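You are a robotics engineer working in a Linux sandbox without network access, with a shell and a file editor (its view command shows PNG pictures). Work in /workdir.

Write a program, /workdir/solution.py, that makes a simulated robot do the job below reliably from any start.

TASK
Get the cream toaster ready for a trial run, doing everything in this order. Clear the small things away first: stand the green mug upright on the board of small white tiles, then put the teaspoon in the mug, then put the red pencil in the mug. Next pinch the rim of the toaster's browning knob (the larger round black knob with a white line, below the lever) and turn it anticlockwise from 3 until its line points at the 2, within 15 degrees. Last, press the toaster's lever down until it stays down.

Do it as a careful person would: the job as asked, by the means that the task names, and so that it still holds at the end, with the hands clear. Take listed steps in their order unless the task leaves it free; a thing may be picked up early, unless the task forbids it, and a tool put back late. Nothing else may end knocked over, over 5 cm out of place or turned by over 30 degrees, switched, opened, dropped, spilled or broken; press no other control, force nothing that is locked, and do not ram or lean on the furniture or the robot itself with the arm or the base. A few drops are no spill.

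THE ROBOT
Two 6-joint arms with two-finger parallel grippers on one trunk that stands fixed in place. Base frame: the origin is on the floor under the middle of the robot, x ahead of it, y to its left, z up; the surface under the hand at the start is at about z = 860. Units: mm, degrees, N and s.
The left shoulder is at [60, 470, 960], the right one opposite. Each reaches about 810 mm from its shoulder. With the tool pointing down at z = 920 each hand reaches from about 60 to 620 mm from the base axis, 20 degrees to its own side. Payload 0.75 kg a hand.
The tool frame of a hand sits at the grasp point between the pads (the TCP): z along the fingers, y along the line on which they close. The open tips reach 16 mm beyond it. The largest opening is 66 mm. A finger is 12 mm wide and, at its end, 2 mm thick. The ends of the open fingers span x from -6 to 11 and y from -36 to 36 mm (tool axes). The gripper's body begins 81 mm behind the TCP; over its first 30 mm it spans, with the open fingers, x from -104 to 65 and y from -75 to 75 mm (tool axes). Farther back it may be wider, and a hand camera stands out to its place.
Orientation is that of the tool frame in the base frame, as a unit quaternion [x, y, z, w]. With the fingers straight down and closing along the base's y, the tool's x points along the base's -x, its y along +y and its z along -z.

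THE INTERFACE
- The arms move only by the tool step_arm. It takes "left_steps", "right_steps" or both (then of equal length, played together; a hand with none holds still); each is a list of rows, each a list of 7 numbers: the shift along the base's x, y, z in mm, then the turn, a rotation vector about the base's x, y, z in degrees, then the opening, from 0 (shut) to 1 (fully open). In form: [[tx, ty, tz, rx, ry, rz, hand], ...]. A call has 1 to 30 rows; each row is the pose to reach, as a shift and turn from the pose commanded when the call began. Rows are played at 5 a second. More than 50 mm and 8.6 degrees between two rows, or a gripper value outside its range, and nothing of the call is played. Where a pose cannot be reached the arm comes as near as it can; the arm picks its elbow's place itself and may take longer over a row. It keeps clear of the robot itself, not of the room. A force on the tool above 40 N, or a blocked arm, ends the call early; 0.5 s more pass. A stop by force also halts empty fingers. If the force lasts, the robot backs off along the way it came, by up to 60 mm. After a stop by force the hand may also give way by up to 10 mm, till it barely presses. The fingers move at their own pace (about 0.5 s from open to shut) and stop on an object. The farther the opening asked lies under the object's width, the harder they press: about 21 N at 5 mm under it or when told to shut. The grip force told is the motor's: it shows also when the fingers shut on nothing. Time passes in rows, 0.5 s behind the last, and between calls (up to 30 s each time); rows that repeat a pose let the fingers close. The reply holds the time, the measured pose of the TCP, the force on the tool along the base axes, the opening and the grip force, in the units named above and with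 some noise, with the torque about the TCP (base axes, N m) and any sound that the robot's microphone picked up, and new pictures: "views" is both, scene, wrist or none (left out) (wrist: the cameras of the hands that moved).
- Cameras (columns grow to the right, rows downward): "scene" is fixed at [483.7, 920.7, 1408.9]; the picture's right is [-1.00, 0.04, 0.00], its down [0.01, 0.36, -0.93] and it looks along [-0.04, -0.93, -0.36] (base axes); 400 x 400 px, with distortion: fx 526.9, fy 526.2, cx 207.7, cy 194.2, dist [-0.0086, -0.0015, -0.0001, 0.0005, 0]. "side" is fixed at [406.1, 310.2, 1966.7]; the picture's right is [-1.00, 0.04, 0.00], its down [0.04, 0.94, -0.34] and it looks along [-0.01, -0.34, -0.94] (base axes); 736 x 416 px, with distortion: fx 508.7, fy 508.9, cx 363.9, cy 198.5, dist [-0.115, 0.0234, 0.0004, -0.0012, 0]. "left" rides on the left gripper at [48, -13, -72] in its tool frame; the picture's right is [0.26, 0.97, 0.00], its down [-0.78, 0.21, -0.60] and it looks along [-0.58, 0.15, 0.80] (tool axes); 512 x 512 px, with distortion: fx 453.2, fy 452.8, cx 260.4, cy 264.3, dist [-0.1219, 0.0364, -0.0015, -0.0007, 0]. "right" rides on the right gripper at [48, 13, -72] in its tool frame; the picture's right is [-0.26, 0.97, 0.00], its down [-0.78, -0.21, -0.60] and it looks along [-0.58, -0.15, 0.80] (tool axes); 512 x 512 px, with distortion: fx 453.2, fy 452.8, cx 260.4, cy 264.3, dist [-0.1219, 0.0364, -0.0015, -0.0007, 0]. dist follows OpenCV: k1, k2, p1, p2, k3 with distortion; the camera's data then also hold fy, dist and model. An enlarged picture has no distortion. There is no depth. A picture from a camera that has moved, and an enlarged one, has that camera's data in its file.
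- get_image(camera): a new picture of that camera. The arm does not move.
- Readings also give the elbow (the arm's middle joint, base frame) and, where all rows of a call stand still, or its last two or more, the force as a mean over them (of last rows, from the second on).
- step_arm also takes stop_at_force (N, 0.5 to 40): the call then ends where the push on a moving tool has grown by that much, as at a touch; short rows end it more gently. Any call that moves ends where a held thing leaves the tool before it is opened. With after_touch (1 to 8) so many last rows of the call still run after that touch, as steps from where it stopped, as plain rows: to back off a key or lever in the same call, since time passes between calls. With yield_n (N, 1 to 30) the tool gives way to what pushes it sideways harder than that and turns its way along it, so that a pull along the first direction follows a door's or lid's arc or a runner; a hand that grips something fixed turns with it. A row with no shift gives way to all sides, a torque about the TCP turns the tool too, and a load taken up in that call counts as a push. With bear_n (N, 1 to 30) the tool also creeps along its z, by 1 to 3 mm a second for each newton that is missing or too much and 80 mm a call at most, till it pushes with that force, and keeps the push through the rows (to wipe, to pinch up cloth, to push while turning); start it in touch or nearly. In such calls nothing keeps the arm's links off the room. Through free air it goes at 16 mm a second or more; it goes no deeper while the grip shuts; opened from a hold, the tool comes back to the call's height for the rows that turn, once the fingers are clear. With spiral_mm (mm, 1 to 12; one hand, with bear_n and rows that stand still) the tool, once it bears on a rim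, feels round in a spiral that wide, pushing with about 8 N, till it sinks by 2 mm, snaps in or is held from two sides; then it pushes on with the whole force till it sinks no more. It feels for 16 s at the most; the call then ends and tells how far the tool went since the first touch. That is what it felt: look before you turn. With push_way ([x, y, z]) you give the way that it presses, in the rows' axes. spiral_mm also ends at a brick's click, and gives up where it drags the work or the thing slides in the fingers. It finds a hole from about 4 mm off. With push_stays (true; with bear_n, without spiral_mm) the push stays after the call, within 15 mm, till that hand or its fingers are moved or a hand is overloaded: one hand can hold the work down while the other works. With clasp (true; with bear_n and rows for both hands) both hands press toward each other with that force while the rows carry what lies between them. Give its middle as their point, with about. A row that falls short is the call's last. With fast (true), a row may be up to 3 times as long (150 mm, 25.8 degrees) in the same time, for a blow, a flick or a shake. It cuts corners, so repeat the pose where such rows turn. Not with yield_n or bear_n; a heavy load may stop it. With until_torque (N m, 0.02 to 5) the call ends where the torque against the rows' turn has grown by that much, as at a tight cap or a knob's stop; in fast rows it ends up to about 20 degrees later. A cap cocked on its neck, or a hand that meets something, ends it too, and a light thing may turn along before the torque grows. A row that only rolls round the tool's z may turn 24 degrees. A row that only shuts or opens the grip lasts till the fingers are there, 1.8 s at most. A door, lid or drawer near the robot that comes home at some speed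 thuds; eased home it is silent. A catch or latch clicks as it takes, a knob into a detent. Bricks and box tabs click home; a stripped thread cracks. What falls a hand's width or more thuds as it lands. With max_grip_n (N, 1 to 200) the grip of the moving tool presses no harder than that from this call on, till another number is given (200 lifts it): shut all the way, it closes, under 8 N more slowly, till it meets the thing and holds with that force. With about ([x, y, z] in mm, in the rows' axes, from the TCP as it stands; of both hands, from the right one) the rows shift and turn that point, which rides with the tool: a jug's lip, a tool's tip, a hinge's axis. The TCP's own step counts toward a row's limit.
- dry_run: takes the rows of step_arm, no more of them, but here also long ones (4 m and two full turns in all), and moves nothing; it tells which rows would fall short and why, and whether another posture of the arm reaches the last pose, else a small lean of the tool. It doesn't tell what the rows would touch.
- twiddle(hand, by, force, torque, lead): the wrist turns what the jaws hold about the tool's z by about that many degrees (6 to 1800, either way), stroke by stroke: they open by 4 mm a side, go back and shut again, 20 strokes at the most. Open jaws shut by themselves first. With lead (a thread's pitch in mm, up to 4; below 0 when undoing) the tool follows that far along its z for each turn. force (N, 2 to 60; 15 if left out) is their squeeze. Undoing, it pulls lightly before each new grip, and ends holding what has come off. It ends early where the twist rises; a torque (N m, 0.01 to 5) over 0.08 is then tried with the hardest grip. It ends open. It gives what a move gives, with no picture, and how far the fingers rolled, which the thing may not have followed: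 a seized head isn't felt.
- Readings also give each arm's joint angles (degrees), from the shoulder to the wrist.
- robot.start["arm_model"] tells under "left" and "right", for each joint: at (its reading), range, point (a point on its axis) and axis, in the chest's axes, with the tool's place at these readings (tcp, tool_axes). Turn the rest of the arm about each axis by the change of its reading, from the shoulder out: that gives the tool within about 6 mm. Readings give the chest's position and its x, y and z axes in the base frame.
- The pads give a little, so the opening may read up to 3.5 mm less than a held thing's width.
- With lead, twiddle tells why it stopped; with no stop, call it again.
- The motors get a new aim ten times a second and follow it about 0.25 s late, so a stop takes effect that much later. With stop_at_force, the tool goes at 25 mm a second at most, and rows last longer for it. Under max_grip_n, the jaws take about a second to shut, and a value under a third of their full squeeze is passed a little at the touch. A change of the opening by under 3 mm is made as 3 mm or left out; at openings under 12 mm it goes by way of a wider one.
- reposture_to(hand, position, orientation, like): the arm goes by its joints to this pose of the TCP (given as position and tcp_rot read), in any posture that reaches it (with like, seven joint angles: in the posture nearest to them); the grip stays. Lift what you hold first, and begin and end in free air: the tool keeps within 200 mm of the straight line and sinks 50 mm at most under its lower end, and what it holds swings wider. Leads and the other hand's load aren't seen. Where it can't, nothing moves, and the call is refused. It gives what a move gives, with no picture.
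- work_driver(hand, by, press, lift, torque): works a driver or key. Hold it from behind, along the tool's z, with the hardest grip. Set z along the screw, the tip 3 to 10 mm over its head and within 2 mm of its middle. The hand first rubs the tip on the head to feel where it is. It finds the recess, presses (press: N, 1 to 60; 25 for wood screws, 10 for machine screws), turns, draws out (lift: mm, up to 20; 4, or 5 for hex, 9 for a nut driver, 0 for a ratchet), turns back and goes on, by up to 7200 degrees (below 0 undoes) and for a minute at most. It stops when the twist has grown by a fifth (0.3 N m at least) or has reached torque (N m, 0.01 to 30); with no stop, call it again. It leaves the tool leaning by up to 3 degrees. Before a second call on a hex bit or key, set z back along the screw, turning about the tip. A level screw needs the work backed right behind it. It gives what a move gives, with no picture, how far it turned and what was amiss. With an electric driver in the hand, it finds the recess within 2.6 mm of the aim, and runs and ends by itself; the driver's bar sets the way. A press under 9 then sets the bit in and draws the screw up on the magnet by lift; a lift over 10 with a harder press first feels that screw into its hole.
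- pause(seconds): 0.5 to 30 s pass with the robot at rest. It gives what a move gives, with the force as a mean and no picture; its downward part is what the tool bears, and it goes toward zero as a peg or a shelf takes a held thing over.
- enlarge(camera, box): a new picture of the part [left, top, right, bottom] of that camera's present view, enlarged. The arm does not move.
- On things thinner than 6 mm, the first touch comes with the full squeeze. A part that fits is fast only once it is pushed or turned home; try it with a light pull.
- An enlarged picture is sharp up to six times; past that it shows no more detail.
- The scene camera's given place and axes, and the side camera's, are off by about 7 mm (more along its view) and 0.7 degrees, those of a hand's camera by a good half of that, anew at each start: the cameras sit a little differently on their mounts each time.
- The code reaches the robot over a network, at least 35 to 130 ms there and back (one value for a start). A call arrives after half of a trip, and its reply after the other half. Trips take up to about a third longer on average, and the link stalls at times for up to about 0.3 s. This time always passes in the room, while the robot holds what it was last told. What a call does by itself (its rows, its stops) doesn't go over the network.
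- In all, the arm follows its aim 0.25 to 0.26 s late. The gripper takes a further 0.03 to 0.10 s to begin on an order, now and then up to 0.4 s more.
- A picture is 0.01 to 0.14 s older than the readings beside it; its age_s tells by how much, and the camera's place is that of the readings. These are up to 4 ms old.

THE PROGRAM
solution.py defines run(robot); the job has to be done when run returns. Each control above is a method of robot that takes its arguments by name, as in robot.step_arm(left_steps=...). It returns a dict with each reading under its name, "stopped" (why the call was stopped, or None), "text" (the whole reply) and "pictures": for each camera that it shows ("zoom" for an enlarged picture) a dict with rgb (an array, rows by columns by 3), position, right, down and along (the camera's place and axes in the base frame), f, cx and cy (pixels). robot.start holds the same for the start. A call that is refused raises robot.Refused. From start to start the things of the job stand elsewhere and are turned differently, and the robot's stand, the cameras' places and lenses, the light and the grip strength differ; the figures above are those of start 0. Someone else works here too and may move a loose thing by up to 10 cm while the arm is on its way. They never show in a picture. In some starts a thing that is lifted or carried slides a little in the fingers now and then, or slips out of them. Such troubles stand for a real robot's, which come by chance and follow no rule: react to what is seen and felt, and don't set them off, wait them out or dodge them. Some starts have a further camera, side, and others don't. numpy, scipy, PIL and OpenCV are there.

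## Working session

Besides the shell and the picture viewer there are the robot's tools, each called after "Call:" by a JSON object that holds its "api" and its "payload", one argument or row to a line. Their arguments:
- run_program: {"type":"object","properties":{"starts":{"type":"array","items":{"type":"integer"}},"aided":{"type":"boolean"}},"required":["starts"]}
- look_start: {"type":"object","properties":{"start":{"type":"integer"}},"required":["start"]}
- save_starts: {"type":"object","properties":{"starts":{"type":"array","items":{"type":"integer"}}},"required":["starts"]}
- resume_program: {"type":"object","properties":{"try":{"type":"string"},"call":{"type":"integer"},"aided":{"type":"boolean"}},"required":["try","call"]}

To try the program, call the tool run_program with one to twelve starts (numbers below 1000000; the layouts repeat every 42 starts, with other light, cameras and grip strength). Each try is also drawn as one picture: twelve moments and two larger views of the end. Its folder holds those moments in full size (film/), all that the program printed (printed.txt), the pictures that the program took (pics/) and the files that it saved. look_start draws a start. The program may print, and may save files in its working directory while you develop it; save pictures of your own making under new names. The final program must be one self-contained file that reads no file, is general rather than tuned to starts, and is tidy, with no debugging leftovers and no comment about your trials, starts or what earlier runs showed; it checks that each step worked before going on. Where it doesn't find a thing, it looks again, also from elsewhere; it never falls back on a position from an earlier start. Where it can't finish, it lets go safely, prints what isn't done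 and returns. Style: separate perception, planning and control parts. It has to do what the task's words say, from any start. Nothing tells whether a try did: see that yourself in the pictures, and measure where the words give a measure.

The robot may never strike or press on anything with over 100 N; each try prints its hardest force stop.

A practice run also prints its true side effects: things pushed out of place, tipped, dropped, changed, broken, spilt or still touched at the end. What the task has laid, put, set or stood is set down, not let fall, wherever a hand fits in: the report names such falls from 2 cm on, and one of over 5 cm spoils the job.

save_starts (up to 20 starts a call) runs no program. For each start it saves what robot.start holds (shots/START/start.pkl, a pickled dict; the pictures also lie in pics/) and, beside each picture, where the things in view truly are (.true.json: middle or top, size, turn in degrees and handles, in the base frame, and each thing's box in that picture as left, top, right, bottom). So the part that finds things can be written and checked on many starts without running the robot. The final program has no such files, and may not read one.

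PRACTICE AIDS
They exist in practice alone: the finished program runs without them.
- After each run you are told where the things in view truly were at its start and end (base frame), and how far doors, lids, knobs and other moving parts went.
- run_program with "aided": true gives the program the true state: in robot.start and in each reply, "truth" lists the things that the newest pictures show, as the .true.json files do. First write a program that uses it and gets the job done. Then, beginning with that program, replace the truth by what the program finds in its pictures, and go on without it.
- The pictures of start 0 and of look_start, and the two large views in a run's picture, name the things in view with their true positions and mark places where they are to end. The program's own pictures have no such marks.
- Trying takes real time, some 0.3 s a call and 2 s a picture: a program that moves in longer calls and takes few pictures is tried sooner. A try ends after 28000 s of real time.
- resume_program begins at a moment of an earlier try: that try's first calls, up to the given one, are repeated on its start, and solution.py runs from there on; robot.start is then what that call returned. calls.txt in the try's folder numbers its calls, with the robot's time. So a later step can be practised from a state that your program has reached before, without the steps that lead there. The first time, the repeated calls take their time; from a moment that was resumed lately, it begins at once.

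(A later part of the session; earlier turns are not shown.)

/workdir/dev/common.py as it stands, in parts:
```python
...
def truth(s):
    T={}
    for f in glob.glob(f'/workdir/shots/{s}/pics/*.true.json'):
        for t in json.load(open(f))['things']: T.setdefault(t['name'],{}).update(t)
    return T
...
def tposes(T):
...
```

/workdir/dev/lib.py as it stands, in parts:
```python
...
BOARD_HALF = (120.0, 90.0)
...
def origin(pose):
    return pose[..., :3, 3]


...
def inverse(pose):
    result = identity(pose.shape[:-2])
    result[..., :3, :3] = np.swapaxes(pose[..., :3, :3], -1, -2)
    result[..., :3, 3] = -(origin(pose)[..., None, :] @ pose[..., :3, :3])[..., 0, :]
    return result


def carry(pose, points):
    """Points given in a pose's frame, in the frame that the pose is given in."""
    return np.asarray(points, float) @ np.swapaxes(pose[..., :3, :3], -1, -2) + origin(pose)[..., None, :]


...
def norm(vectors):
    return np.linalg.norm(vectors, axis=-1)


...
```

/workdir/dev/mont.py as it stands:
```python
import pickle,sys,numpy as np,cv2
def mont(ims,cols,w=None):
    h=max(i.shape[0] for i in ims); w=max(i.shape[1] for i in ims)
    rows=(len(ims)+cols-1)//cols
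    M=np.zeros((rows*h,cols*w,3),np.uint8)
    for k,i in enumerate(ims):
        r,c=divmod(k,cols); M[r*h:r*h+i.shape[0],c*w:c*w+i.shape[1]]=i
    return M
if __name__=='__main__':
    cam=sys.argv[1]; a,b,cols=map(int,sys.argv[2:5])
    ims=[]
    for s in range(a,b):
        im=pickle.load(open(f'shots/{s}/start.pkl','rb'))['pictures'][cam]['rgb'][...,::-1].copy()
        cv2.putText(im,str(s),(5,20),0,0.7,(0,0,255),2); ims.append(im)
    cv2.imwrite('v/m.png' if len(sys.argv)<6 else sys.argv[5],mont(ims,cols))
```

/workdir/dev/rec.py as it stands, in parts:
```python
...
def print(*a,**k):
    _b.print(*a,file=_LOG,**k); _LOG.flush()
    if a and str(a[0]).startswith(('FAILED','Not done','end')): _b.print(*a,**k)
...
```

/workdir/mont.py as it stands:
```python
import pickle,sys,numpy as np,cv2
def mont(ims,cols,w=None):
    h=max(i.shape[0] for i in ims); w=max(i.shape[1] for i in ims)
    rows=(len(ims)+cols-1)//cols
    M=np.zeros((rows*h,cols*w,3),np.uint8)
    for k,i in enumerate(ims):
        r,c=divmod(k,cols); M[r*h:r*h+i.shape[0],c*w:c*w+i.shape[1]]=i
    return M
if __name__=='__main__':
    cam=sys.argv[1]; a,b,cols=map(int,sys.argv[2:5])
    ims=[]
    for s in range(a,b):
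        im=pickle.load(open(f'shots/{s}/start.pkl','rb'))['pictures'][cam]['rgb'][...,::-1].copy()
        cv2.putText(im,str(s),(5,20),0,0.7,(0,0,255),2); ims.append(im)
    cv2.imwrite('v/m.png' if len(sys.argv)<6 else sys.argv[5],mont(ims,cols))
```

```bash
cd /workdir; cat src/p2_vision.py
```

```text
# ======================================================================================================
# Perception
# ======================================================================================================

def camera_pose(picture):
    pose = shift(*picture["position"])
    pose[:3, :3] = Rotation.from_matrix(np.c_[picture["right"], picture["down"], picture["along"]]).as_matrix()
    return pose


def swivelled(camera, seen, true):
    """A camera's pose, turned on the spot so that what it placed at one point comes to lie at another."""
    rotation = Rotation.align_vectors(true - origin(camera), seen - origin(camera))[0]
    return stepped(camera, np.r_[0, 0, 0, rotation.as_rotvec(degrees=True)])


def finger_corners(opening):
    """Corners of both fingers in the tool frame, with a small margin."""
    sections = ((17, -3.5, 9.5, -1.2, 3.5), (-30, -22, 21, 1, 21), (-46, -28, 31, 2, 25))
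    finger = np.array([(x, opening / 2 + y, z) for z, *sides in sections for x in sides[:2] for y in sides[2:]])
    return [finger, finger * (1, -1, 1)]


class View:
    """An undistorted picture, its camera's pose, and colour cues measured against the bench's wood.

    The list of tints gathers the wood's colour in all pictures of the same camera.
    """

    def __init__(self, picture, pose, tints, hidden=()):
        self.pose = pose
        self.focal = np.array([picture["f"], picture.get("fy", picture["f"])])
        self.centre = np.array([picture["cx"], picture["cy"]])
        matrix = np.vstack([np.c_[np.diag(self.focal), self.centre], (0, 0, 1)])
        distortion = np.array(picture.get("dist", np.zeros(5)), float)
        self.rgb = cv2.undistort(picture["rgb"], matrix, distortion).astype(np.float32)
        self.valid = (cv2.undistort(np.ones(self.rgb.shape[:2], np.float32), matrix, distortion) > 0.99).astype(np.uint8)
        for corners in hidden:
            cv2.fillConvexPoly(self.valid, cv2.convexHull(self.project(corners).astype(np.int32)), 0)
        self.cues = {**self._colour_cues(tints), "edge": self._edges()}

    def _edges(self):
        """Edges as two channels: a vector as long as the edge is clear, at twice the angle of the gradient."""
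        light = np.log(cv2.GaussianBlur(self.rgb, (0, 0), 0.8) + 12)
        doubled = ((cv2.Sobel(light, -1, 1, 0) + 1j * cv2.Sobel(light, -1, 0, 1)) ** 2).mean(-1)
        clearness = ramp(np.sqrt(np.abs(doubled)), 0.16, 0.48) * cv2.erode(self.valid, np.ones((5, 5), np.uint8))
        return np.dstack(cv2.polarToCart(clearness.astype(np.float32), np.angle(doubled).astype(np.float32)))

    def _colour_cues(self, tints):
        red, green, blue = np.moveaxis(np.log(cv2.GaussianBlur(self.rgb, (0, 0), 0.8) + 4), -1, 0)
        warmth, greenness = red - blue, green - (red + blue) / 2
        wood = (np.abs(warmth - 0.53) < 0.24) & (np.abs(greenness - 0.06) < 0.07) & (green > 4.3) & (self.valid > 0)
        enough = wood.sum() > 2000
        if enough:
            tints.append((np.median(warmth[wood]), np.median(greenness[wood])))
        tint = np.median(tints or [(0.5, 0.06)], 0)
        warmth, greenness = warmth - tint[0], greenness - tint[1]
        light = green - (np.median(green[wood]) if enough else 5.0)
        grey = ramp(-warmth, 0.08, 0.24) * ramp(greenness, 0.2, 0.1)
        white = grey * ramp(light, -0.15, 0.1)
        dent, ridge = (cv2.morphologyEx(light, kind, np.ones((11, 11), np.uint8))
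                       for kind in (cv2.MORPH_BLACKHAT, cv2.MORPH_TOPHAT))
        spoon_wide = int(36 * self.focal[0] * max(-self.pose[2, 2], 0.3) / (self.eye[2] - BENCH)) | 1
        cues = {"grey": grey,
                "slim": cv2.morphologyEx(grey, cv2.MORPH_TOPHAT, np.ones((spoon_wide, spoon_wide), np.uint8)),
                "white": white,
                "groove": ramp(dent, 0.04, 0.12) * white,
                "streak": ramp(dent + ridge, 0.08, 0.2),
                "green": ramp(greenness, 0.06, 0.22),
                "red": ramp(-greenness, 0.08, 0.25),
                "dark": ramp(-light, 0.2, 0.8),
                "seen": np.ones_like(grey)}
        return {name: (cue * self.valid).astype(np.float32) for name, cue in cues.items()}

    @property
    def eye(self):
        return origin(self.pose)

    def project(self, points):
        local = (points - self.eye) @ self.pose[:3, :3]
        return np.clip(local[..., :2] / np.maximum(local[..., 2:], 1.0), -9, 9) * self.focal + self.centre

    def pixels_per_mm(self, point):
        return self.focal[0] / norm(point - self.eye)

    def sample(self, image, points):
        """An image's values where points in space show in it; zero outside."""
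        pixels = self.project(points).astype(np.float32).reshape(-1, points.shape[-2], 2)
        parts = [cv2.remap(image, pixels[i:i + 30000], None, cv2.INTER_LINEAR) for i in range(0, len(pixels), 30000)]
        return np.concatenate(parts).reshape(points.shape[:-1])

    def trace(self, edges, strokes):
        """How well edges run along short strokes in space, each given by two successive points."""
        starts, ends = strokes[..., ::2, :], strokes[..., 1::2, :]
        x, y = np.moveaxis(self.project(ends) - self.project(starts), -1, 0)
        edge = self.sample(edges[..., 0], starts) + 1j * self.sample(edges[..., 1], starts)
        return np.abs(edge) * (1.25 * np.sin(np.angle(edge) / 2 - np.arctan2(y, x)) ** 8 - 0.25)

    def shows(self, points):
        return self.sample(self.cues["seen"], points) > 0.9


def scores(view, pattern, poses, blur=0.0, count=None):
    """How well a pattern, a list of (cue, weight, points or strokes), fits at each pose."""
    sigma = max(0.3, blur * view.pixels_per_mm(np.median(origin(poses), 0)))
    total = 0.0
    for cue, weight, points in pattern:
        image = cv2.GaussianBlur(view.cues[cue], (0, 0), sigma)
        some = points[np.random.default_rng(0).permutation(len(points))[:count]].reshape(-1, 3)
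        read = view.trace if cue == "edge" else view.sample
        parts = np.array_split(poses, 1 + len(poses) * len(some) // 500000)
        total = total + weight * np.concatenate([read(image, carry(part, some)).mean(1) for part in parts])
    return total


def search(view, pattern, area, ground, yaws, step):
    """The level pose on the ground at which a pattern fits best, and its score, found from coarse to fine.

    Without yaws, the pattern's x axis is kept turned towards the camera.
    """
    def poses(trials):
        x, y, yaw = trials.T
        return placed(x, y, ground(x, y), yaw if len(yaws) else np.degrees(np.arctan2(view.eye[1] - y, view.eye[0] - x)))

    spots = grid(np.arange(area[0], area[1] + 1e-6, step), np.arange(area[2], area[3] + 1e-6, step), [0])
    if len(spots) > 400:
        spots = spots[view.shows(carry(poses(spots), pattern[0][2][::7].reshape(-1, 3))).any(1)]
    if not len(spots):
        return None, 0.0
    trials = (spots[:, None] + grid([0], [0], yaws if len(yaws) else [0])).reshape(-1, 3)
    stride = np.array([step, step, yaws[1] - yaws[0] if len(yaws) else 0])
    around = grid(*[(-1, 0, 1) if size else (0,) for size in stride])
    count, keep = 40, 150
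    while True:
        fits = scores(view, pattern, poses(trials), stride[0] / 3, count)
        best = trials[np.argsort(-fits)[:keep]]
        if stride[0] < 0.3:
            return poses(best)[0], fits.max()
        stride = stride * 0.6
        trials = np.unique((best[:, None] + around * stride).reshape(-1, 3).round(3), axis=0)
        count, keep = count * 3, max(3, keep // 3)


def level(height):
    """A ground of one height."""
    return lambda x, y: np.full(np.shape(x), height)


def area_around(point, reach):
    return point[0] - reach, point[0] + reach, point[1] - reach, point[1] + reach


# ------------------------------------------------------------------------------------------ tile board

def find_board(view, area, _ground=None):
    points = grid(np.arange(-140, 141, 7), np.arange(-112, 113, 7), [0])
    inside = (np.abs(points[:, :2]) < np.array(BOARD_HALF) - 3).all(1)
    joints = np.vstack([grid(np.array([-0.5, 0.5]) * TILE_PITCH[0], np.arange(-84, 85, 4), [0]),
                        grid(np.arange(-112, 113, 4), np.array([-0.5, 0.5]) * TILE_PITCH[1], [0])])
    pattern = [("white", 0.5, points[inside]), ("white", -0.3, points[~inside]),
               ("groove", 0.8, joints), ("groove", -0.8, points[inside])]
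    return search(view, pattern, area, level(BENCH + BOARD_HEIGHT), np.arange(0, 180, 8), 11)


def tile_edges():
    """Points along the edges of all tiles, and the directions that lead off the tiles there."""
    half = (np.array([*TILE_PITCH, GROUT]) - GROUT) / 2
    middles = grid((-1, 0, 1), (-1, 0, 1), [0]) * (*TILE_PITCH, 0)
    sides = np.array([(1, 0, 0), (-1, 0, 0), (0, 1, 0), (0, -1, 0)], float)
    edges = [(middle + (side + side[[1, 0, 2]] * along) * half, side)
             for middle in middles for side in sides for along in np.linspace(-0.76, 0.76, 8)]
    return map(np.array, zip(*edges))


def measure_board(view, board):
    """All six freedoms of the board's pose, fitted to the edges of its tiles; None if they do not fit."""
    points, normals = tile_edges()
    blue = cv2.GaussianBlur(view.rgb[..., 2], (0, 0), 0.7) * view.valid
    white = np.percentile(view.sample(blue, carry(board, 0.8 * points)), 80)
    for reach in (16, 10, 6, 3, 2, 2):
        offsets = np.arange(-reach - 0.6, reach + 0.61, 0.2)
        lines = carry(board, points[:, None] + normals[:, None] * offsets[:, None])
        profile = view.sample(blue, lines)
        inner, outer = profile[:, :-6], profile[:, 6:]
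        fall = (inner - outer) * (inner > 0.65 * white) * (outer > 0.35 * white) * view.shows(lines).all(1)[:, None]
        rating = np.minimum(fall, 0.06 * white) * np.exp(-(offsets[3:-3] / reach) ** 2) if reach > 3 else fall
        found = fall.max(1) > 0.03 * white
        if found.sum() < 130:
            return None
        edges = lines[np.arange(len(lines)), rating.argmax(1) + 3][found]

        def misfit(step):
            eye, *seen = carry(inverse(board @ from_step(step)), np.vstack([view.eye, edges]))
            rays = np.array(seen) - eye
            hits = eye - rays * (eye[2] / rays[:, 2:])
            return np.r_[((hits - points[found]) * normals[found]).sum(1), step * reach / (60, 60, 60, 15, 15, 15)]

        fit = least_squares(misfit, np.zeros(6), loss="cauchy", f_scale=reach / 6, max_nfev=12)
        board = board @ from_step(fit.x)
    return board if (np.abs(fit.fun[:-6]) < 0.6).sum() > 125 else None


# ------------------------------------------------------------------------------------------ mug

def rings(radii, heights, count=48):
    """Points on level circles round the z axis."""
    radius, height, angle = grid(radii, heights, np.linspace(0, 2 * np.pi, count, endpoint=False)).T
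    return np.c_[radius * np.cos(angle), radius * np.sin(angle), height]


def rim_pattern():
    lip, glaze = rings((34.5, 35.5, 36.5), [MUG_HEIGHT]), rings((38, 38.7), [MUG_HEIGHT - 0.7])
    return [("green", 0.5, glaze), ("grey", -0.3, glaze), ("grey", 0.2, lip), ("green", -0.3, lip)]


def find_rim(view, mug, reach):
    """The mug's rim near a pose, even if partly hidden: the pose that fits, and the share of the lip that shows there."""
    pose, _ = search(view, rim_pattern(), area_around(origin(mug), reach), level(mug[2, 3]), (), 2)
    lip, beyond = (carry(pose, rings([radius], [MUG_HEIGHT])) for radius in (36, 39))
    blue = cv2.GaussianBlur(view.rgb[..., 2], (0, 0), 0.7)
    in_view = view.shows(lip) & view.shows(beyond)
    bright = (view.sample(blue, lip) > 1.1 * view.sample(blue, beyond)) & (view.sample(view.cues["grey"], lip) > 0.5)
    return shift(*(origin(pose) - origin(mug))) @ mug, (bright & in_view).sum() / max(in_view.sum(), 16)


def find_mug(view, area, ground):
    """An upright mug: grey inside its rim, green on the rim's outer edge and on the wall that faces the camera."""
    inside, wall = rings((10, 22, 32), [MUG_HEIGHT], 16), rings([MUG_RADIUS], np.arange(12, 90, 12), 24)
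    wall = wall[wall[:, 0] > 0.4 * MUG_RADIUS]
    beside = grid([0], (-56, -48, 48, 56), np.arange(30, 100, 12))
    body = [("grey", 0.3, inside), ("green", -0.5, inside), ("green", 0.3, wall), ("grey", -0.2, wall), ("green", -0.2, beside)]
    pose, score = search(view, body + rim_pattern(), area, ground, (), 4)
    if pose is None:
        return None, 0.0
    pose, _ = find_rim(view, pose, 4)
    return pose @ turn("z", handle_yaw(view, pose)), score


def handle_yaw(view, mug):
    """The way the handle points, from the green that shows beside the mug's body."""
    yaws = np.arange(0, 360, 5.0)
    arc = np.radians(np.arange(-70, 71, 10))
    handle = np.c_[40 + 33 * np.cos(arc), 0 * arc, 52 + 30 * np.sin(arc)]
    total = 0.0
    for aside, weight, expected in ((-3, 1, 0.5), (3, 1, 0.5), (-20, -0.5, 0), (20, -0.5, 0)):
        points = carry(mug @ turn("z", yaws), handle + (0, aside, 0))
        rays = (points - view.eye)[..., None, :]
        levels = mug[2, 3] + np.linspace(0, MUG_HEIGHT, 12)[:, None]
        crossings = view.eye + rays * (levels - view.eye[2]) / rays[..., 2:]
        beside = norm(crossings[..., :2] - origin(mug)[:2]).min(-1) > MUG_RADIUS + 2
        total = total + weight * ((view.sample(view.cues["green"], points) - expected) * beside * view.shows(points)).sum(1)
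    return yaws[total.argmax()]


# ------------------------------------------------------------------------------------------ spoon and pencil

def find_stick(stick, view, area, ground):
    """A long thin thing lying on a surface, with free surface along both its sides."""
    shape, yaws = stick.shape, np.arange(0, 360 / len(stick.likenesses), 7.5)
    along, across = grid(np.arange(shape[0, 0] - 8, shape[-1, 0] + 8.1, 2.0), np.linspace(-1, 1, 9)).T
    half, height = (np.interp(along, shape[:, 0], shape[:, column]) for column in (1, 2))
    within = (along >= shape[0, 0]) & (along <= shape[-1, 0])
    body = np.c_[along, 0.85 * across * half, height]
    beside = np.c_[along, np.sign(across) * (half + 7 * np.abs(across)), height][across != 0]
    ends = np.vstack([body[~within]] * 2)
    return search(view, [(stick.cue, 1.0, body[within]), (stick.cue, -2.0, np.vstack([beside, ends]))], area, ground, yaws, 8)


def find_spoon_on_tiles(view, area, ground):
    """The spoon by its outline alone, for its colour does not stand out on the board."""
    def strokes(*span):
        along = np.arange(*span)[:, None] + (0.0, 1.0)
        half, height = (np.interp(along, SPOON_SHAPE[:, 0], SPOON_SHAPE[:, column]) for column in (1, 2))
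        return np.vstack([np.dstack([along, side * half, height]) for side in (-1, 1)])

    pattern = [("edge", 0.5, strokes(-68, 22, 2)), ("edge", 0.5, strokes(24, 69, 1)), ("edge", -0.3, strokes(-90, -74, 2))]
    pose, score = search(view, pattern, area, level(BENCH + BOARD_HEIGHT), np.arange(0, 360, 7.5), 8)
    on_tiles = pose is not None and ground(*carry(pose, SPOON_SHAPE).T[:2]).max() > BENCH
    return (pose, score) if on_tiles else (None, 0.0)


def stick_lies_at(stick, view, pose):
    """Whether the part of a stick that is in view shows at about a pose."""
    along = np.arange(stick.shape[0, 0] + 6, stick.shape[-1, 0] - 5, 2)
    spine = np.c_[along, 0 * along, np.interp(along, stick.shape[:, 0], stick.shape[:, 2])]
    aside, yaw = grid(np.arange(-8, 8.1, 1), np.arange(-6, 6.1, 2)).T
    points = carry(pose @ placed(0, aside, 0, yaw), spine)
    return (view.sample(view.cues[stick.cue], points).sum(1) / np.maximum(view.shows(points).sum(1), 8)).max() > 0.5


def stick_inside(view, mug, cue):
    """How clearly a line of some cue leads from the mug's floor up to its rim."""
    floor = rings((0, 10, 19, 27), [MUG_FLOOR + 4], 16)[:, None, None]
    lines = floor + (rings([32], [MUG_HEIGHT], 90)[:, None] - floor) * np.linspace(0, 1, 24)[:, None]
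    points = carry(mug, lines.reshape(-1, 24, 3))
    rays = points - view.eye
    entries = view.eye + rays * (mug[2, 3] + MUG_HEIGHT - view.eye[2]) / rays[..., 2:]
    open_to_view = (norm(entries[..., :2] - origin(mug)[:2]) < 31) & view.shows(points)
    spacing = norm(entries[:, -1] - entries[:, 0]) / 23
    covered = (view.sample(view.cues[cue], points) * open_to_view).sum(1) * spacing
    return (covered / np.maximum(open_to_view.sum(1) * spacing, 30)).max()


def bare(view, points):
    """Whether points on the bench show plain wood."""
    return view.shows(points) & (np.max([view.sample(view.cues[cue], points) for cue in ("grey", "green", "red")], 0) < 0.6)


# ------------------------------------------------------------------------------------------ toaster

def disc(depths, aside, radii):
    """Points on circles round an axis like the knob's, in the toaster's frame."""
    return rings(radii, depths, 24)[:, [2, 0, 1]] + (0, aside, KNOB_HEIGHT)


def outline(eye, corners, gap):
    """Points just inside and just outside the silhouette of a convex part, as seen from an eye."""
    middle = corners.mean(0)
    axis = (middle - eye) / norm(middle - eye)
    flat = eye + (corners - eye) * ((middle - eye) @ axis / ((corners - eye) @ axis))[:, None]
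    first = np.cross(axis, (0, 0, 1))
    angles = np.linspace(0, 2 * np.pi, 36, endpoint=False)[:, None]
    normals = (np.cos(angles) * first + np.sin(angles) * np.cross(axis, first)) / norm(first)
    rim = flat[(flat @ normals.T).argmax(0)]
    return [np.vstack([rim + sign * share * gap * normals for share in (0.3, 0.65, 1)]) for sign in (-1, 1)]


def find_toaster_top(view, area, ground):
    """The toaster roughly, by the two dark slots in its pale top."""
    points = grid(np.arange(-108, 109, 6), np.arange(-66, 67, 4), [0])
    along, aside = np.abs(points[:, :2]).T
    slots, border = (along < 80) & (np.abs(aside - 28) < 14), (along > 92) | (aside > 54)
    points += (*TOASTER_MIDDLE, TOASTER_HEIGHT)
    walls = grid(np.arange(-90, 91, 30), (-70, 70), (-90, -60, -30)) + (*TOASTER_MIDDLE, TOASTER_HEIGHT)
    pattern = [("dark", 0.6, points[slots]), ("dark", -0.9, points[border]), ("white", 0.2, points[border]),
               ("white", 0.2, walls), ("dark", -0.3, walls)]
    return search(view, pattern, area, ground, np.arange(-40, 41, 10), 10)


def find_toaster(view, area, ground):
    """The toaster, by the dark knob, button and lever slot on its pale front."""
    def slot(asides):
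        return grid([TOASTER_FACE], LEVER_ASIDE + np.array(asides), np.arange(96, 140, 3))

    knob, button = disc([1], 0, (3, 7)), disc([4], BUTTON_ASIDE, (1, 3.5))
    front = np.vstack([grid([TOASTER_FACE], (-10, 4, 56, 70), np.arange(66, 140, 8)),
                       grid([TOASTER_FACE], (24, 32, 40), np.arange(28, 62, 4))])
    rough = [("dark", 0.3, knob), ("dark", 0.2, button), ("dark", 0.3, slot((-2, 0, 2))), ("dark", -0.8, front),
             ("dark", -0.4, disc([TOASTER_FACE], BUTTON_ASIDE, (11, 14))), ("white", 0.2, front)]
    pose, score = search(view, rough, area, ground, np.arange(-40, 41, 10), 8)
    for reach in () if pose is None else (10, 4):
        eye = carry(inverse(pose), [view.eye])[0]
        parts = [(0.45, outline(eye, disc((KNOB_FRONT + 0.5, TOASTER_FACE), 0, [KNOB_RADIUS]), 2.5)),
                 (0.3, outline(eye, disc((3, TOASTER_FACE), BUTTON_ASIDE, [6.2]), 2.5)),
                 (0.25, (slot((-3, -2, -1, 1, 2, 3)), slot((-6, -5, -4, 4, 5, 6))))]
        fine = [("dark", sign * weight, points) for weight, pair in parts for sign, points in zip((1, -1), pair)]
        pose, score = search(view, fine, area_around(origin(pose), reach), ground, yaw_of(pose) + np.arange(-12, 13, 3), 2)
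    return pose, score


def knob_angle(view, toaster):
    """Where the knob's white line points, clockwise from the top; None if it does not show."""
    angle, aside, up = grid(np.arange(0, 360, 2), np.arange(-2, 2.1, 0.5), np.arange(-2, 2.1, 0.5)).T
    poses = toaster @ shift(KNOB_FRONT - 1.5, aside, KNOB_HEIGHT + up) @ turn("x", angle)
    line = grid([0], (-0.7, 0, 0.7), np.linspace(5.2, 9.8, 8))
    flanks = np.vstack([grid([0], (-2.1, 2.1), np.linspace(4.5, 9, 8)), grid([0], (-1, 0, 1), (2, 3.2))])
    light = cv2.GaussianBlur(view.rgb[..., 2], (0, 0), 0.6) * view.valid
    bright, dark = view.sample(light, carry(poses, line)).mean(1), view.sample(light, carry(poses, flanks))
    best = ((bright - 0.7 * dark.mean(1) - 0.3 * dark.max(1)) * (1 - 0.02 * (aside ** 2 + up ** 2))).argmax()
    return angle[best] if bright[best] > 1.4 * dark[best].mean() else None


def lever_drop(view, toaster):
    """How far the lever stands under its top position; None if it does not show."""
    drops = np.arange(-4, LEVER_TRAVEL + 10, 2.0)
    wings = grid((LEVER_FRONT + 4, -6, 0), LEVER_ASIDE + np.array([-13, -10, 10, 13]), (LEVER_TOP - 3, LEVER_TOP - 8))
    darkness = view.sample(view.cues["dark"], carry(toaster @ shift(z=-drops), wings)).mean(1)
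    return np.average(drops, weights=darkness ** 4) if darkness.max() > 0.5 else None


# ------------------------------------------------------------------------------------------ calibration

OFFSET_SPREAD = np.array([1.2, 0.5, 0.5, 2.5, 2.0, 2.5])
MOUNT_SPREAD = np.array([3.0, 3.0, 3.0, 0.35, 0.35, 0.35])


def calibrate(chains, sightings, board):
    """Fit each arm's joint offsets and camera mount, and the board's pose, to sightings of the board.

    A sighting is (chain, joint readings, board's pose in the camera frame). Returns the board and each misfit.
    """
    spread = np.r_[np.tile(np.r_[OFFSET_SPREAD, MOUNT_SPREAD], len(chains)), 50, 50, 10]
    groups = [[s[1:] for s in sightings if s[0] is chain] for chain in chains]

    def board_at(x):
        return board @ placed(x[-3], x[-2], 0, x[-1])

    def misfits(x):
        steps = []
        for chain, group, errors in zip(chains, groups, x[:-3].reshape(-1, 12)):
            if group:
                joints, seen = map(np.array, zip(*group))
                cameras = chain.forward(joints + errors[:6]) @ chain.nominal_mount @ from_step(errors[6:])
                steps.append(step_between(board_at(x), cameras @ seen) * (1, 1, 1, 3, 3, 3))
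        return np.vstack(steps)

    x = np.zeros(len(spread))
    for scale in (10.0, 1.5):
        x = least_squares(lambda x: np.r_[misfits(x).ravel(), 0.6 * x / spread], x, loss="cauchy", f_scale=scale,
                          x_scale=spread, max_nfev=25).x
    for chain, errors in zip(chains, x[:-3].reshape(-1, 12)):
        chain.offsets, chain.mount = errors[:6], chain.nominal_mount @ from_step(errors[6:])
    return board_at(x), norm(misfits(x))
```

```bash
cd /workdir/dev; cat common.py | head -60; ls ../shots | wc -l; python - <<'E'
import json,glob,collections
d=collections.defaultdict(list)
for f in glob.glob('../shots/*/pics/*.true.json'):
    t=json.load(open(f))
    things=t if isinstance(t,list) else t.get('things',t)
    for o in things:
        d[o['name']].append(tuple(o.get('size',())))
for k,v in d.items(): print(k,len(v),collections.Counter(v).most_common(3))
E
```

```text
import sys,json,glob,pickle,time
sys.path.insert(0,'/workdir/dev')
from lib import *
from mont import mont
np.set_printoptions(precision=1,suppress=True,linewidth=200)
def truth(s):
    T={}
    for f in glob.glob(f'/workdir/shots/{s}/pics/*.true.json'):
        for t in json.load(open(f))['things']: T.setdefault(t['name'],{}).update(t)
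    return T
def start(s): return pickle.load(open(f'/workdir/shots/{s}/start.pkl','rb'))
def tposes(T):
    P={}
    if 'mug' in T: t=T['mug']; P['mug']=placed(*t['centre'][:2],t['foot_top_z'][0],t['yaw'])@shift(-19)
    if 'tile sample board' in T: t=T['tile sample board']; P['board']=placed(*t['centre'][:2],882,t['yaw'])
    for a,b in(('spoon','teaspoon'),('pencil','pencil')):
        if b in T: t=T[b]; P[a]=placed(*t['centre'][:2],860,t['yaw'])
    if 'toaster browning dial' in T: P['toaster']=placed(*T['toaster browning dial']['centre'][:2],860,0)
    elif 'toaster lever' in T: h=T['toaster lever']['handles'][0]; P['toaster']=placed(h[0]+9.5,h[1]-30,860,0)
    return P
def recs(run):
    R=pickle.load(open(f'/workdir/runs/{run}/views.pkl','rb'))
    return R
def vw(r):
    a=r['args']
    if len(a)==3: a=(a[0],camera_pose(a[0]) if a[1] is None else a[1],[],a[2])
    return View(a[0],a[1],list(a[2]),a[3])
def sv(p): return View(p,camera_pose(p),[])
def bgr(v): return np.ascontiguousarray(v.rgb[...,::-1]).astype('u1')
def rect(v,pose,xr,yr,S=4,plane='xy'):
    a,b=np.meshgrid(np.arange(*xr,1/S),np.arange(*yr,1/S)[::-1]); z=0*a
    P={'xy':(a,b,z),'xz':(a,z,b),'yz':(z,-a,b)}[plane]
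    uv=v.project(carry(pose,np.stack(P,-1).reshape(-1,3))).reshape(a.shape+(2,)).astype('f4')
    return cv2.remap(bgr(v),uv,None,cv2.INTER_CUBIC)
def ticks(im,xr,yr,S=4,d=10):
    for t in range(int(np.ceil(xr[0]/d))*d,int(xr[1]),d):
        x=int((t-xr[0])*S); im[::4,x]=(0,0,255) if t==0 else (255,120,0); cv2.putText(im,str(t),(x+1,9),0,.33,(0,0,255))
    for t in range(int(np.ceil(yr[0]/d))*d,int(yr[1]),d):
        y=min(int((yr[1]-t)*S),im.shape[0]-1); im[y,::4]=(0,0,255) if t==0 else (255,120,0); cv2.putText(im,str(t),(0,y-1),0,.33,(0,0,255))
    return im
40
mug 160 [((116.0, 78.0, 95.0), 160)]
tile sample board 160 [((240.0, 180.0, 22.0), 160)]
teaspoon 160 [((140.0, 29.0, 14.0), 160)]
pencil 160 [((172.0, 8.0, 8.0), 160)]
toaster browning dial 156 [((), 156)]
toaster lever 160 [((), 160)]
marked panel 96 [((240.0, 180.0, 30.0), 96)]
toaster cancel button 88 [((), 88)]
MDF panel 76 [((240.0, 180.0, 30.0), 76)]
sanding block 24 [((110.0, 62.0, 30.0), 24)]
toaster 12 [((170.0, 270.0, 190.0), 12)]
grout sponge 12 [((), 12)]
```

```bash
cd /workdir/dev; cat rec.py x6.py x13.py; cat sum.sh lg.sh; ls ../runs | tail -12
```

```text
# ---- development recorder
import pickle as _pickle, time as _time
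np.set_printoptions(precision=1,suppress=True,linewidth=200)
REC=[]; TRUTH={}
JOB=[]; FREE={}
def _truth(r,n=0):
    held=JOB[0].held.name if JOB and JOB[0].held else None
    if held: FREE[held]=n
    for t in r.get('truth') or []:
        o=TRUTH.get(t['name']); k={'teaspoon':'spoon'}.get(t['name'],t['name'])
        if o and 'centre' in o and 'centre' in t and o['n']>FREE.get(k,-9)+1 and k!='toaster lever' and norm(np.array(t['centre'])-o['centre'])>6:
            print('   MOVED',k,o['centre'],t['centre'],'calls',o['n'],n,'tilt',t.get('tilt'),'hands',r.get('left_position'),r.get('right_position'))
        TRUTH[t['name']]=dict(t,n=n)
def tposes(T=TRUTH):
    P={}
    if 'mug' in T: t=T['mug']; P['mug']=placed(*t['centre'][:2],t['foot_top_z'][0],t['yaw'])@shift(-19)
    if 'tile sample board' in T: t=T['tile sample board']; P['board']=placed(*t['centre'][:2],882,t['yaw'])
    for a,b in(('spoon','teaspoon'),('pencil','pencil')):
        if b in T: t=T[b]; P[a]=placed(*t['centre'][:2],860,t['yaw'])
    if 'toaster browning dial' in T: P['toaster']=placed(*T['toaster browning dial']['centre'][:2],860,0)
    elif 'toaster lever' in T: h=T['toaster lever']['handles'][0]; P['toaster']=placed(h[0]+9.5,h[1]-30,860,0)
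    return P
class Rec:
    def __init__(s,robot): s.r=robot; s.start=robot.start; s.Refused=robot.Refused; s.n=0; s.t=0; _truth(robot.start)
    def __getattr__(s,k):
        def f(**kw):
            r=getattr(s.r,k)(**kw); s.n+=1; s.t=r.get('time',s.t); _truth(r,s.n); s.last=r
            if r.get('stopped') or 'out of reach' in r['text']: print('   !! call',s.n,k,str(r.get('stopped'))[:75],[l for l in r['text'].split('\n') if 'reach' in l])
            if 'left the tool' in str(r.get('stopped')): print('   SLIP',JOB[0].held and JOB[0].held.name,r.get(JOB[0].active.side+'_position'),[(k,t['centre'],t.get('tilt')) for k,t in TRUTH.items() if k in('mug','teaspoon','pencil') and t['n']==s.n])
            snd=[l for l in r['text'].split('\n') if 'sound' in l.lower() or 'heard' in l.lower()]
            if snd: print('   ~~ call',s.n,snd)
            return r
        return f
_vi=View.__init__
def _init(s,picture,pose,tints,hidden=()):
    t0=list(tints); _vi(s,picture,pose,tints,hidden); s.idx=len(REC)
    import sys; names=[]; f=sys._getframe(1)
    while f is not None and len(names)<6: names.append(f.f_code.co_name); f=f.f_back
    REC.append(dict(args=(picture,pose,t0,hidden),truth=dict(TRUTH),by=names))
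View.__init__=_init
def dump(): _pickle.dump(REC,open('views.pkl','wb'))

def _err(name,pose):
    P=tposes()
    if pose is None or name not in P: return None
    d=step_between(P[name],pose); y=wrapped(yaw_of(pose)-yaw_of(P[name]))
    return np.r_[d[:3],wrapped(2*y)/2 if name in('pencil','board') else y]
def report(name,view,pose,score):
    d=view.eye-origin(pose) if pose is not None else np.ones(3)
    print('   see',name,'v%d%s'%(view.idx,getattr(view,'side','s')[0]),'%.2f'%score,'d%.0f el%.0f'%(norm(d),np.degrees(np.arcsin(d[2]/norm(d)))),_err(name.split()[-1],pose))
PEEK=False
def peek(job,arm,tag,goal=None):
    if not PEEK: return
    v=arm.view(); name,hold,_=job.held; t=TRUTH[{'spoon':'teaspoon'}.get(name,name)]
    c={'mug':(19,0,47.5),'spoon':(0,0,7),'pencil':(0,0,3.6)}[name]
    d=carry(inverse(arm.pose),[t['centre']])[0]-carry(inverse(hold),[c])[0]
    print('   peek',tag,'v%d'%v.idx,'w',arm.width,'F',np.round(arm.reply[arm.side+'_wrist_force']),'inhand',d,'z',t['foot_top_z'],'tilt',t.get('tilt'))
_av=Arm.view
def _view(s,*a,**k):
    v=_av(s,*a,**k); v.side=s.side; REC[v.idx].update(side=s.side,readings=s.readings,offsets=s.chain.offsets.copy(),mount=s.chain.mount,nominal=s.chain.nominal_mount,width=s.width); return v
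Arm.view=_view

import builtins as _b
_LOG=open('log.txt','w')
def print(*a,**k):
    _b.print(*a,file=_LOG,**k); _LOG.flush()
    if a and str(a[0]).startswith(('FAILED','Not done','end')): _b.print(*a,**k)
def in_mug(name):
    t=TRUTH['teaspoon' if name=='spoon' else name]; m=origin(tposes()['mug']); d=np.array(t['centre'])-m
    return norm(d[:2])<35 and d[2]>45
def run(robot):
    global PEEK; PEEK=False
    robot=Rec(robot); job=Job(robot); JOB.append(job)
    try:
        for what,attempt,check in job.steps():
            print('==',what,robot.n,robot.t)
            if not job.achieve(attempt,check): print('FAILED'); break
            if 'bear' in what: print('   board',_err('board',job.poses['board']),[a.chain.offsets for a in job.arms])
        job.clear_hands(); print('end',robot.n,robot.t)
    except Setback as x: print('SETBACK',x)
    finally: dump()
def run(robot):
    robot=Rec(robot); job=Job(robot); JOB.append(job)
    try:
        for what,attempt,check in job.steps()[:2]:
            if not job.achieve(attempt,check): print('FAILED'); return
        goal=origin(job.poses['board'])
        for k,h in enumerate((22,32,40,48,58,70)):
            try:
                job.locate('mug')
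                arm,plan=job.best_plan(lambda chain,room: plan_mug_move(chain,room.without('mug','contents'),job.poses['mug'],goal),'carry')
                pick=plan.stations[0]@plan.hold
                job.poise(arm,hovering(pick),RIM_OPENING); off=job.mug_offset(arm.view()); pick=off@pick
                arm.glide(raised(pick,28),pick,speed=50.0); arm.settle(pick,1.5); job.pinch(arm,'mug',0.3,18)
                arm.load=[(0,0,40,62)]; job.held=Held('mug',plan.hold,pick)
                d=goal-origin(plan.stations[0]); d[2]=0; far=norm(d)>225; d*=(14 if far else -14)/norm(d)
                arm.glide(raised(pick,h),shift(*d)@raised(pick,h),speed=110.0)
                arm.view(); t=TRUTH['mug']; print('held',h,t['foot_top_z'],t.get('tilt'))
                arm._call(robot.step_arm,views='none',max_grip_n=1,**{arm.side+'_steps':[[0,0,0,0,0,0,0.12]]*5})
                arm._call(robot.step_arm,views='none',max_grip_n=200,**{arm.side+'_steps':[[0,0,0,0,0,0,0.5]]*3}); arm.opening=33.0; arm.aim=None
                arm.load=()
            except Setback as x: print('SB',x)
            job.recover(); job.scene_view(); t=TRUTH['mug']; print('after',h,t['centre'],t.get('tilt'),t['yaw'],'call',robot.n)
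            if t.get('tilt',0)>60:
                c=np.array(t['centre'],float); print(t)
                job.poses.pop('mug',None)
                for az in range(0,360,60):
                    v=job.look(job.arms,c+grid((-55,55),(-55,55),(-30,40)),(260,55,(az-25,az+25))); REC[v.idx].update(test=1,known=dict(job.poses))
                break
        job.clear_hands(); print('end',robot.n,robot.t)
    finally: dump()
#!/bin/bash
# events of runs: sum.sh 017
for d in /workdir/runs/$1_start*; do echo "## $(basename $d)"; grep -e "!!" -e MOVED -e SLIP -e Setback -e FAILED -e "^end" -e SETBACK -e "^  inside" -e "peek down" -e "knob [0-9N]" -e "see board" $d/log.txt | sed -e 's/step_arm stopped in //; s/the force on the tool passed its limit.*/FORCE/; s/the held thing left the tool.*/SLIP/; s/  */ /g; s/ F \[[^]]*\]//; s/peek //; s/\.0\b//g' | grep -v -e "MOVED spoon.*tilt [0-9][0-9]" | sed -e "s, hands.*,,; s,v[0-9]*[lr]* ,,; s, d[0-9]* el.*,," | cut -c1-170 | tr '\n' ';'; echo; done
#!/bin/bash
# compact log: lg.sh run [from-pattern] [n]
grep -v -e "see hint" -e "^   board" -e "push " /workdir/runs/$1/log.txt | sed -e 's/step_arm stopped in //; s/the force on the tool passed its limit.*/FORCE/; s/the held thing left the tool.*/SLIP/; s/  */ /g; s/{.name.*angle.: \([0-9.]*\).*/\1/' | awk '/^ feel/{printf " f(%s,%s,%s)",$2,$3,$4; f=1; next} {if(f) print ""; f=0; print}' | awk -v p="${2:-==}" '$0~p{on=1} on' | head -${3:-200} | cut -c1-170
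029_start22
029_start29
029_start4
030_start13
030_start17
030_start31
030_start7
031_start13
031_start22
031_start31
031_start7
032_start13
```

```bash
cd /workdir/dev; python - <<'E'
from common import *
import collections
names=collections.Counter()
for s in range(40):
    T=truth(s); P=tposes(T)
    m=origin(P['mug']); b=origin(P['board'])
    out=[]
    for k,t in T.items():
        names[k]+=1
    loc=carry(inverse(P['board']),[m])[0]
    gap=norm(np.maximum(np.abs(loc[:2])-BOARD_HALF,0))
    way=np.linspace(m,b,30)
    near={k:int(norm(way[:,:2]-np.array(t['centre'][:2])).min()) for k,t in T.items() if 'centre' in t and k not in('mug','tile sample board') and 'toaster' not in k}
    print(s,int(norm(m-b)),'gap',int(gap),{k:v for k,v in near.items() if v<170})
print(names)
E
grep -h -o "MOVED [a-zA-Z ]*" ../runs/*/log.txt | sort | uniq -c
```

```text
0 292 gap 142 {}
1 255 gap 104 {'grout sponge': 99}
2 276 gap 133 {}
3 275 gap 142 {'teaspoon': 129}
4 224 gap 100 {}
5 339 gap 236 {}
6 269 gap 135 {'teaspoon': 121}
7 268 gap 117 {'teaspoon': 163}
8 229 gap 87 {'grout sponge': 130}
9 328 gap 234 {}
10 245 gap 104 {}
11 258 gap 141 {}
12 263 gap 127 {}
13 243 gap 105 {}
14 317 gap 198 {}
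15 307 gap 181 {}
16 280 gap 129 {'teaspoon': 157}
17 257 gap 122 {}
18 237 gap 124 {}
19 224 gap 123 {}
20 250 gap 105 {}
21 299 gap 162 {}
22 300 gap 150 {}
23 285 gap 159 {}
24 245 gap 114 {}
25 263 gap 168 {}
26 328 gap 180 {}
27 258 gap 121 {}
28 241 gap 103 {}
29 321 gap 181 {}
30 297 gap 187 {}
31 236 gap 92 {}
32 238 gap 107 {}
33 243 gap 111 {'teaspoon': 151, 'grout sponge': 113}
34 269 gap 151 {}
35 238 gap 107 {}
36 298 gap 176 {}
37 344 gap 199 {}
38 309 gap 170 {'teaspoon': 140}
39 236 gap 100 {}
Counter({'mug': 40, 'tile sample board': 40, 'teaspoon': 40, 'pencil': 40, 'toaster lever': 40, 'toaster browning dial': 39, 'marked panel': 24, 'toaster cancel button': 22, 'MDF panel': 19, 'sanding block': 6, 'grout sponge': 3, 'toaster': 3})
      2 MOVED grout sponge 
     29 MOVED mug 
     38 MOVED paint brush 
      8 MOVED pencil 
     33 MOVED spoon 
```

View /workdir/start0/pics/000_side.png

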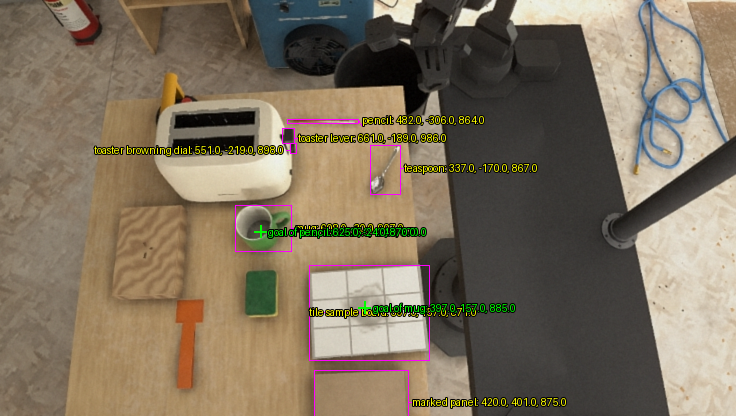

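```bash
cd /workdir/runs; grep -h -e "^held" -e "^after" 030*/log.txt 031*/log.txt | cut -c1-100; grep -h -e "peek carried" -e "peek gripped" */log.txt | grep -v "z \[86[0-9].0, 8[0-9][0-9]" | cut -c1-140 | tail -40
```

```text
held 22 [866.0, 966.0] 2
after 22 [553.0, 107.0, 907.0] 0 -162.0 call 51
held 32 [871.0, 977.0] 5
after 32 [545.0, 120.0, 907.0] 0 -161.0 call 70
held 40 [888.0, 990.0] 3
after 40 [558.0, 117.0, 907.0] 0 -152.0 call 87
held 48 [894.0, 994.0] 2
after 48 [549.0, 129.0, 907.0] 0 -149.0 call 107
after 58 [551.0, 134.0, 907.0] 0 -149.0 call 126
held 70 [915.0, 1020.0] 4
after 70 [503.0, 139.0, 899.0] 69 -118.0 call 148
held 22 [856.0, 973.0] 11
after 22 [647.0, 138.0, 907.0] 0 -145.0 call 55
held 32 [879.0, 980.0] 2
after 32 [639.0, 147.0, 907.0] 0 -143.0 call 80
held 40 [889.0, 985.0] 1
after 40 [635.0, 93.0, 896.0] 78 -159.0 call 100
held 22 [867.0, 971.0] 4
after 22 [584.0, 43.0, 907.0] 0 25.0 call 50
held 32 [881.0, 979.0] 1
after 32 [598.0, 37.0, 907.0] 0 26.0 call 69
held 40 [885.0, 984.0] 2
after 40 [589.0, 46.0, 907.0] 0 29.0 call 85
after 48 [565.0, 27.0, 907.0] 0 33.0 call 101
after 58 [546.0, 40.0, 891.0] 89 -35.0 call 114
held 22 [866.0, 968.0] 4
after 22 [661.0, 137.0, 907.0] 0 -84.0 call 51
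held 32 [879.0, 977.0] 2
after 32 [648.0, 146.0, 907.0] 0 -87.0 call 69
held 40 [887.0, 987.0] 2
after 40 [637.0, 159.0, 907.0] 0 -82.0 call 89
held 48 [896.0, 999.0] 4
after 48 [737.0, 132.0, 891.0] 89 -95.0 call 109
   peek carried v15 w 5.7 F [17. -3. -4.] inhand [-1.   4.4  3.5] z [904.0, 1005.0] tilt 3
   peek gripped v14 w 8.0 F [ 8. -5.  9.] inhand [ 4.1 12.7 -3.9] z [860.0, 958.0] tilt 2
   peek carried v15 w 7.7 F [19. -6. -3.] inhand [ 4.4 -5.6 -4.8] z [909.0, 1008.0] tilt 2
   peek gripped v15 w 7.5 F [-10.   8.   3.] inhand [4.  4.7 1.1] z [860.0, 958.0] tilt 2
   peek gripped v20 w 5.3 F [-9.  4.  0.] inhand [-3.4  3.7  7.4] z [838.0, 995.0] tilt 35
   peek carried v21 w 5.1 F [ 16. -12.   1.] inhand [-4.2  2.   8.4] z [901.0, 1003.0] tilt 5
   peek gripped v14 w 7.3 F [ 18. -12.   0.] inhand [-2.5  3.8 -1.1] z [859.0, 958.0] tilt 2
   peek carried v15 w 6.1 F [ 13. -13.  -4.] inhand [-1.8  0.2  7.8] z [896.0, 1007.0] tilt 8
   peek gripped v22 w 4.6 F [-1. -1.  8.] inhand [-4.7 -1.7 -0.2] z [882.0, 978.0] tilt 0
   peek carried v23 w 4.6 F [14. -8. -1.] inhand [-5.7  1.4  0.9] z [910.0, 1008.0] tilt 1
   peek gripped v14 w 5.1 F [ 17. -18.  -0.] inhand [-5.7 -5.5  7.7] z [847.0, 988.0] tilt 23
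   peek carried v15 w 4.8 F [-12.  16.  -6.] inhand [3.6 2.4 3.5] z [897.0, 1010.0] tilt 8
   peek gripped v23 w 4.4 F [ 4. -3. 10.] inhand [-3.7 -5.5 -1.7] z [882.0, 980.0] tilt 1
   peek carried v24 w 4.4 F [ 16. -12.  -1.] inhand [-5.3 -4.4 -0.8] z [912.0, 1008.0] tilt 1
   peek gripped v14 w 4.7 F [17. 16. -0.] inhand [-4.9  2.2 10. ] z [854.0, 973.0] tilt 14
   peek carried v15 w 4.7 F [12. 24. -1.] inhand [-4.   0.3 10.2] z [895.0, 1001.0] tilt 4
   peek gripped v14 w 5.2 F [-12. -12.  -0.] inhand [-13.4   2.6  11.7] z [858.0, 1000.0] tilt 29
   peek carried v15 w 5.2 F [17. 26.  2.] inhand [-9.2  2.2  9.6] z [898.0, 1004.0] tilt 5
   peek gripped v14 w 5.0 F [ 20. -14.   1.] inhand [-9.2 -1.8  1.7] z [860.0, 956.0] tilt 1
   peek carried v15 w 5.0 F [16. -9. -2.] inhand [-3.3  4.7  0.2] z [909.0, 1007.0] tilt 1
   peek gripped v15 w 5.1 F [ 1. -2.  3.] inhand [-8.3 -5.1  3.3] z [843.0, 988.0] tilt 26
   peek carried v16 w 5.1 F [-9. 14. -5.] inhand [ 3.   2.9 -0.7] z [906.0, 1011.0] tilt 5
   peek gripped v14 w 6.8 F [3. 3. 7.] inhand [-1.8 -6.   1.7] z [859.0, 956.0] tilt 1
   peek carried v15 w 6.5 F [ -8. -22.  -7.] inhand [-1.3 -5.7  4.8] z [902.0, 1001.0] tilt 2
   peek gripped v17 w 4.6 F [-11. -12.  -0.] inhand [-9.2  9.1 19.7] z [856.0, 1004.0] tilt 31
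   peek carried v18 w 4.6 F [14. 22. -1.] inhand [-4.2  7.5 16. ] z [887.0, 998.0] tilt 7
   peek gripped v17 w 4.9 F [ 19. -14.   2.] inhand [-9.1 -2.1  1.1] z [859.0, 956.0] tilt 1
   peek carried v18 w 4.9 F [16. -9. -1.] inhand [-3.   5.3 -0.4] z [910.0, 1007.0] tilt 1
   peek gripped v18 w 5.6 F [-12.   6.  -0.] inhand [-0.2 -4.3 -0.3] z [860.0, 955.0] tilt 0
   peek carried v19 w 4.5 F [20. -4. -4.] inhand [-1.2  1.4 10.5] z [901.0, 1008.0] tilt 5
   peek gripped v23 w 5.0 F [-13.   7.  -0.] inhand [-9.1  2.2 -5.8] z [860.0, 955.0] tilt 0
   peek carried v24 w 5.0 F [14. -4. -3.] inhand [-1.4  9.2 -1.5] z [911.0, 1007.0] tilt 0
   peek gripped v14 w 7.6 F [ 17. -11.   0.] inhand [-0.7  5.8 -2.7] z [859.0, 958.0] tilt 3
   peek carried v15 w 5.9 F [ 13. -12.  -4.] inhand [-2.4  0.3  6. ] z [895.0, 1009.0] tilt 10
   peek gripped v14 w 5.7 F [-8.  4.  3.] inhand [0.3 5.6 2.1] z [857.0, 961.0] tilt 4
   peek carried v15 w 5.5 F [ 13. -10.  -4.] inhand [-0.2  0.8  3.5] z [909.0, 1008.0] tilt 2
   peek gripped v17 w 5.0 F [ 23. -15.   1.] inhand [ 5.2 -1.5  3.8] z [860.0, 955.0] tilt 0
   peek carried v18 w 5.0 F [15. -6. -2.] inhand [-1.2 -5.1  1.9] z [909.0, 1006.0] tilt 1
   peek gripped v14 w 7.0 F [ 1. -2.  7.] inhand [ -3.8 -10.9  -6.1] z [859.0, 960.0] tilt 3
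   peek carried v15 w 6.3 F [ 11. -10.  -4.] inhand [-0.1 -8.6  4.7] z [905.0, 1007.0] tilt 3
```

```bash
cd /workdir/runs; ls 032_start13 026_start*/ | head -30; cat 032_start13/printed.txt | cut -c1-250 | tail -30; cat 032_start13/log.txt | cut -c1-200 | tail -30; grep -l "SLIP mug" */log.txt
```

```text
026_start66/:
calls.txt
film
film.png
log.txt
pics
printed.txt
solution.py
views.pkl

026_start67/:
calls.txt
film
film.png
log.txt
pics
printed.txt
solution.py
views.pkl

026_start70/:
calls.txt
film
film.png
log.txt
pics
printed.txt
solution.py
views.pkl

130.8 [599.9, 135.6, 968.0] 5.6 28.4 ([561.0, 96.0, 914.0], 2) None
131.6 [600.4, 135.2, 981.4] 5.6 28.3 ([563.0, 95.0, 927.0], 2) None
132.4 [601.2, 135.1, 997.2] 5.6 28.1 ([564.0, 95.0, 942.0], 3) None
133.2 [601.3, 135.4, 1012.4] 5.6 28.2 ([564.0, 95.0, 958.0], 3) None
134.1 [598.6, 137.0, 1011.6] 5.6 28.1 ([561.0, 97.0, 957.0], 2) None
134.9 [593.7, 140.6, 1012.2] 5.2 28.3 ([556.0, 101.0, 957.0], 3) None
135.7 [590.4, 144.7, 1012.9] 5.2 28.7 ([553.0, 105.0, 958.0], 3) None
136.5 [586.2, 149.2, 1012.9] 5.2 27.6 ([549.0, 109.0, 958.0], 3) None
137.3 [582.9, 152.9, 1014.5] 5.2 27.9 ([545.0, 113.0, 960.0], 3) None
138.2 [579.4, 157.5, 1015.1] 5.2 28.0 ([542.0, 118.0, 960.0], 3) None
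139.0 [574.7, 160.9, 1015.6] 5.2 28.2 ([537.0, 121.0, 961.0], 3) None
139.8 [571.3, 165.2, 1016.3] 5.2 27.7 ([534.0, 125.0, 961.0], 3) None
140.6 [567.4, 169.1, 1017.5] 5.2 27.9 ([530.0, 130.0, 963.0], 3) None
142.2 [562.1, 172.4, 1025.8] 0.0 21.8 ([530.0, 147.0, 911.0], 14) stopped in row 1 (left hand): the held thing left 
0 0 0 0 ([544.0, 143.0, 910.0], 3) 0
018_start18/log.txt
019_start21/log.txt
029_start22/log.txt
030_start13/log.txt
031_start13/log.txt
031_start31/log.txtcat: 032_start13/log.txt: No such file or directory
```

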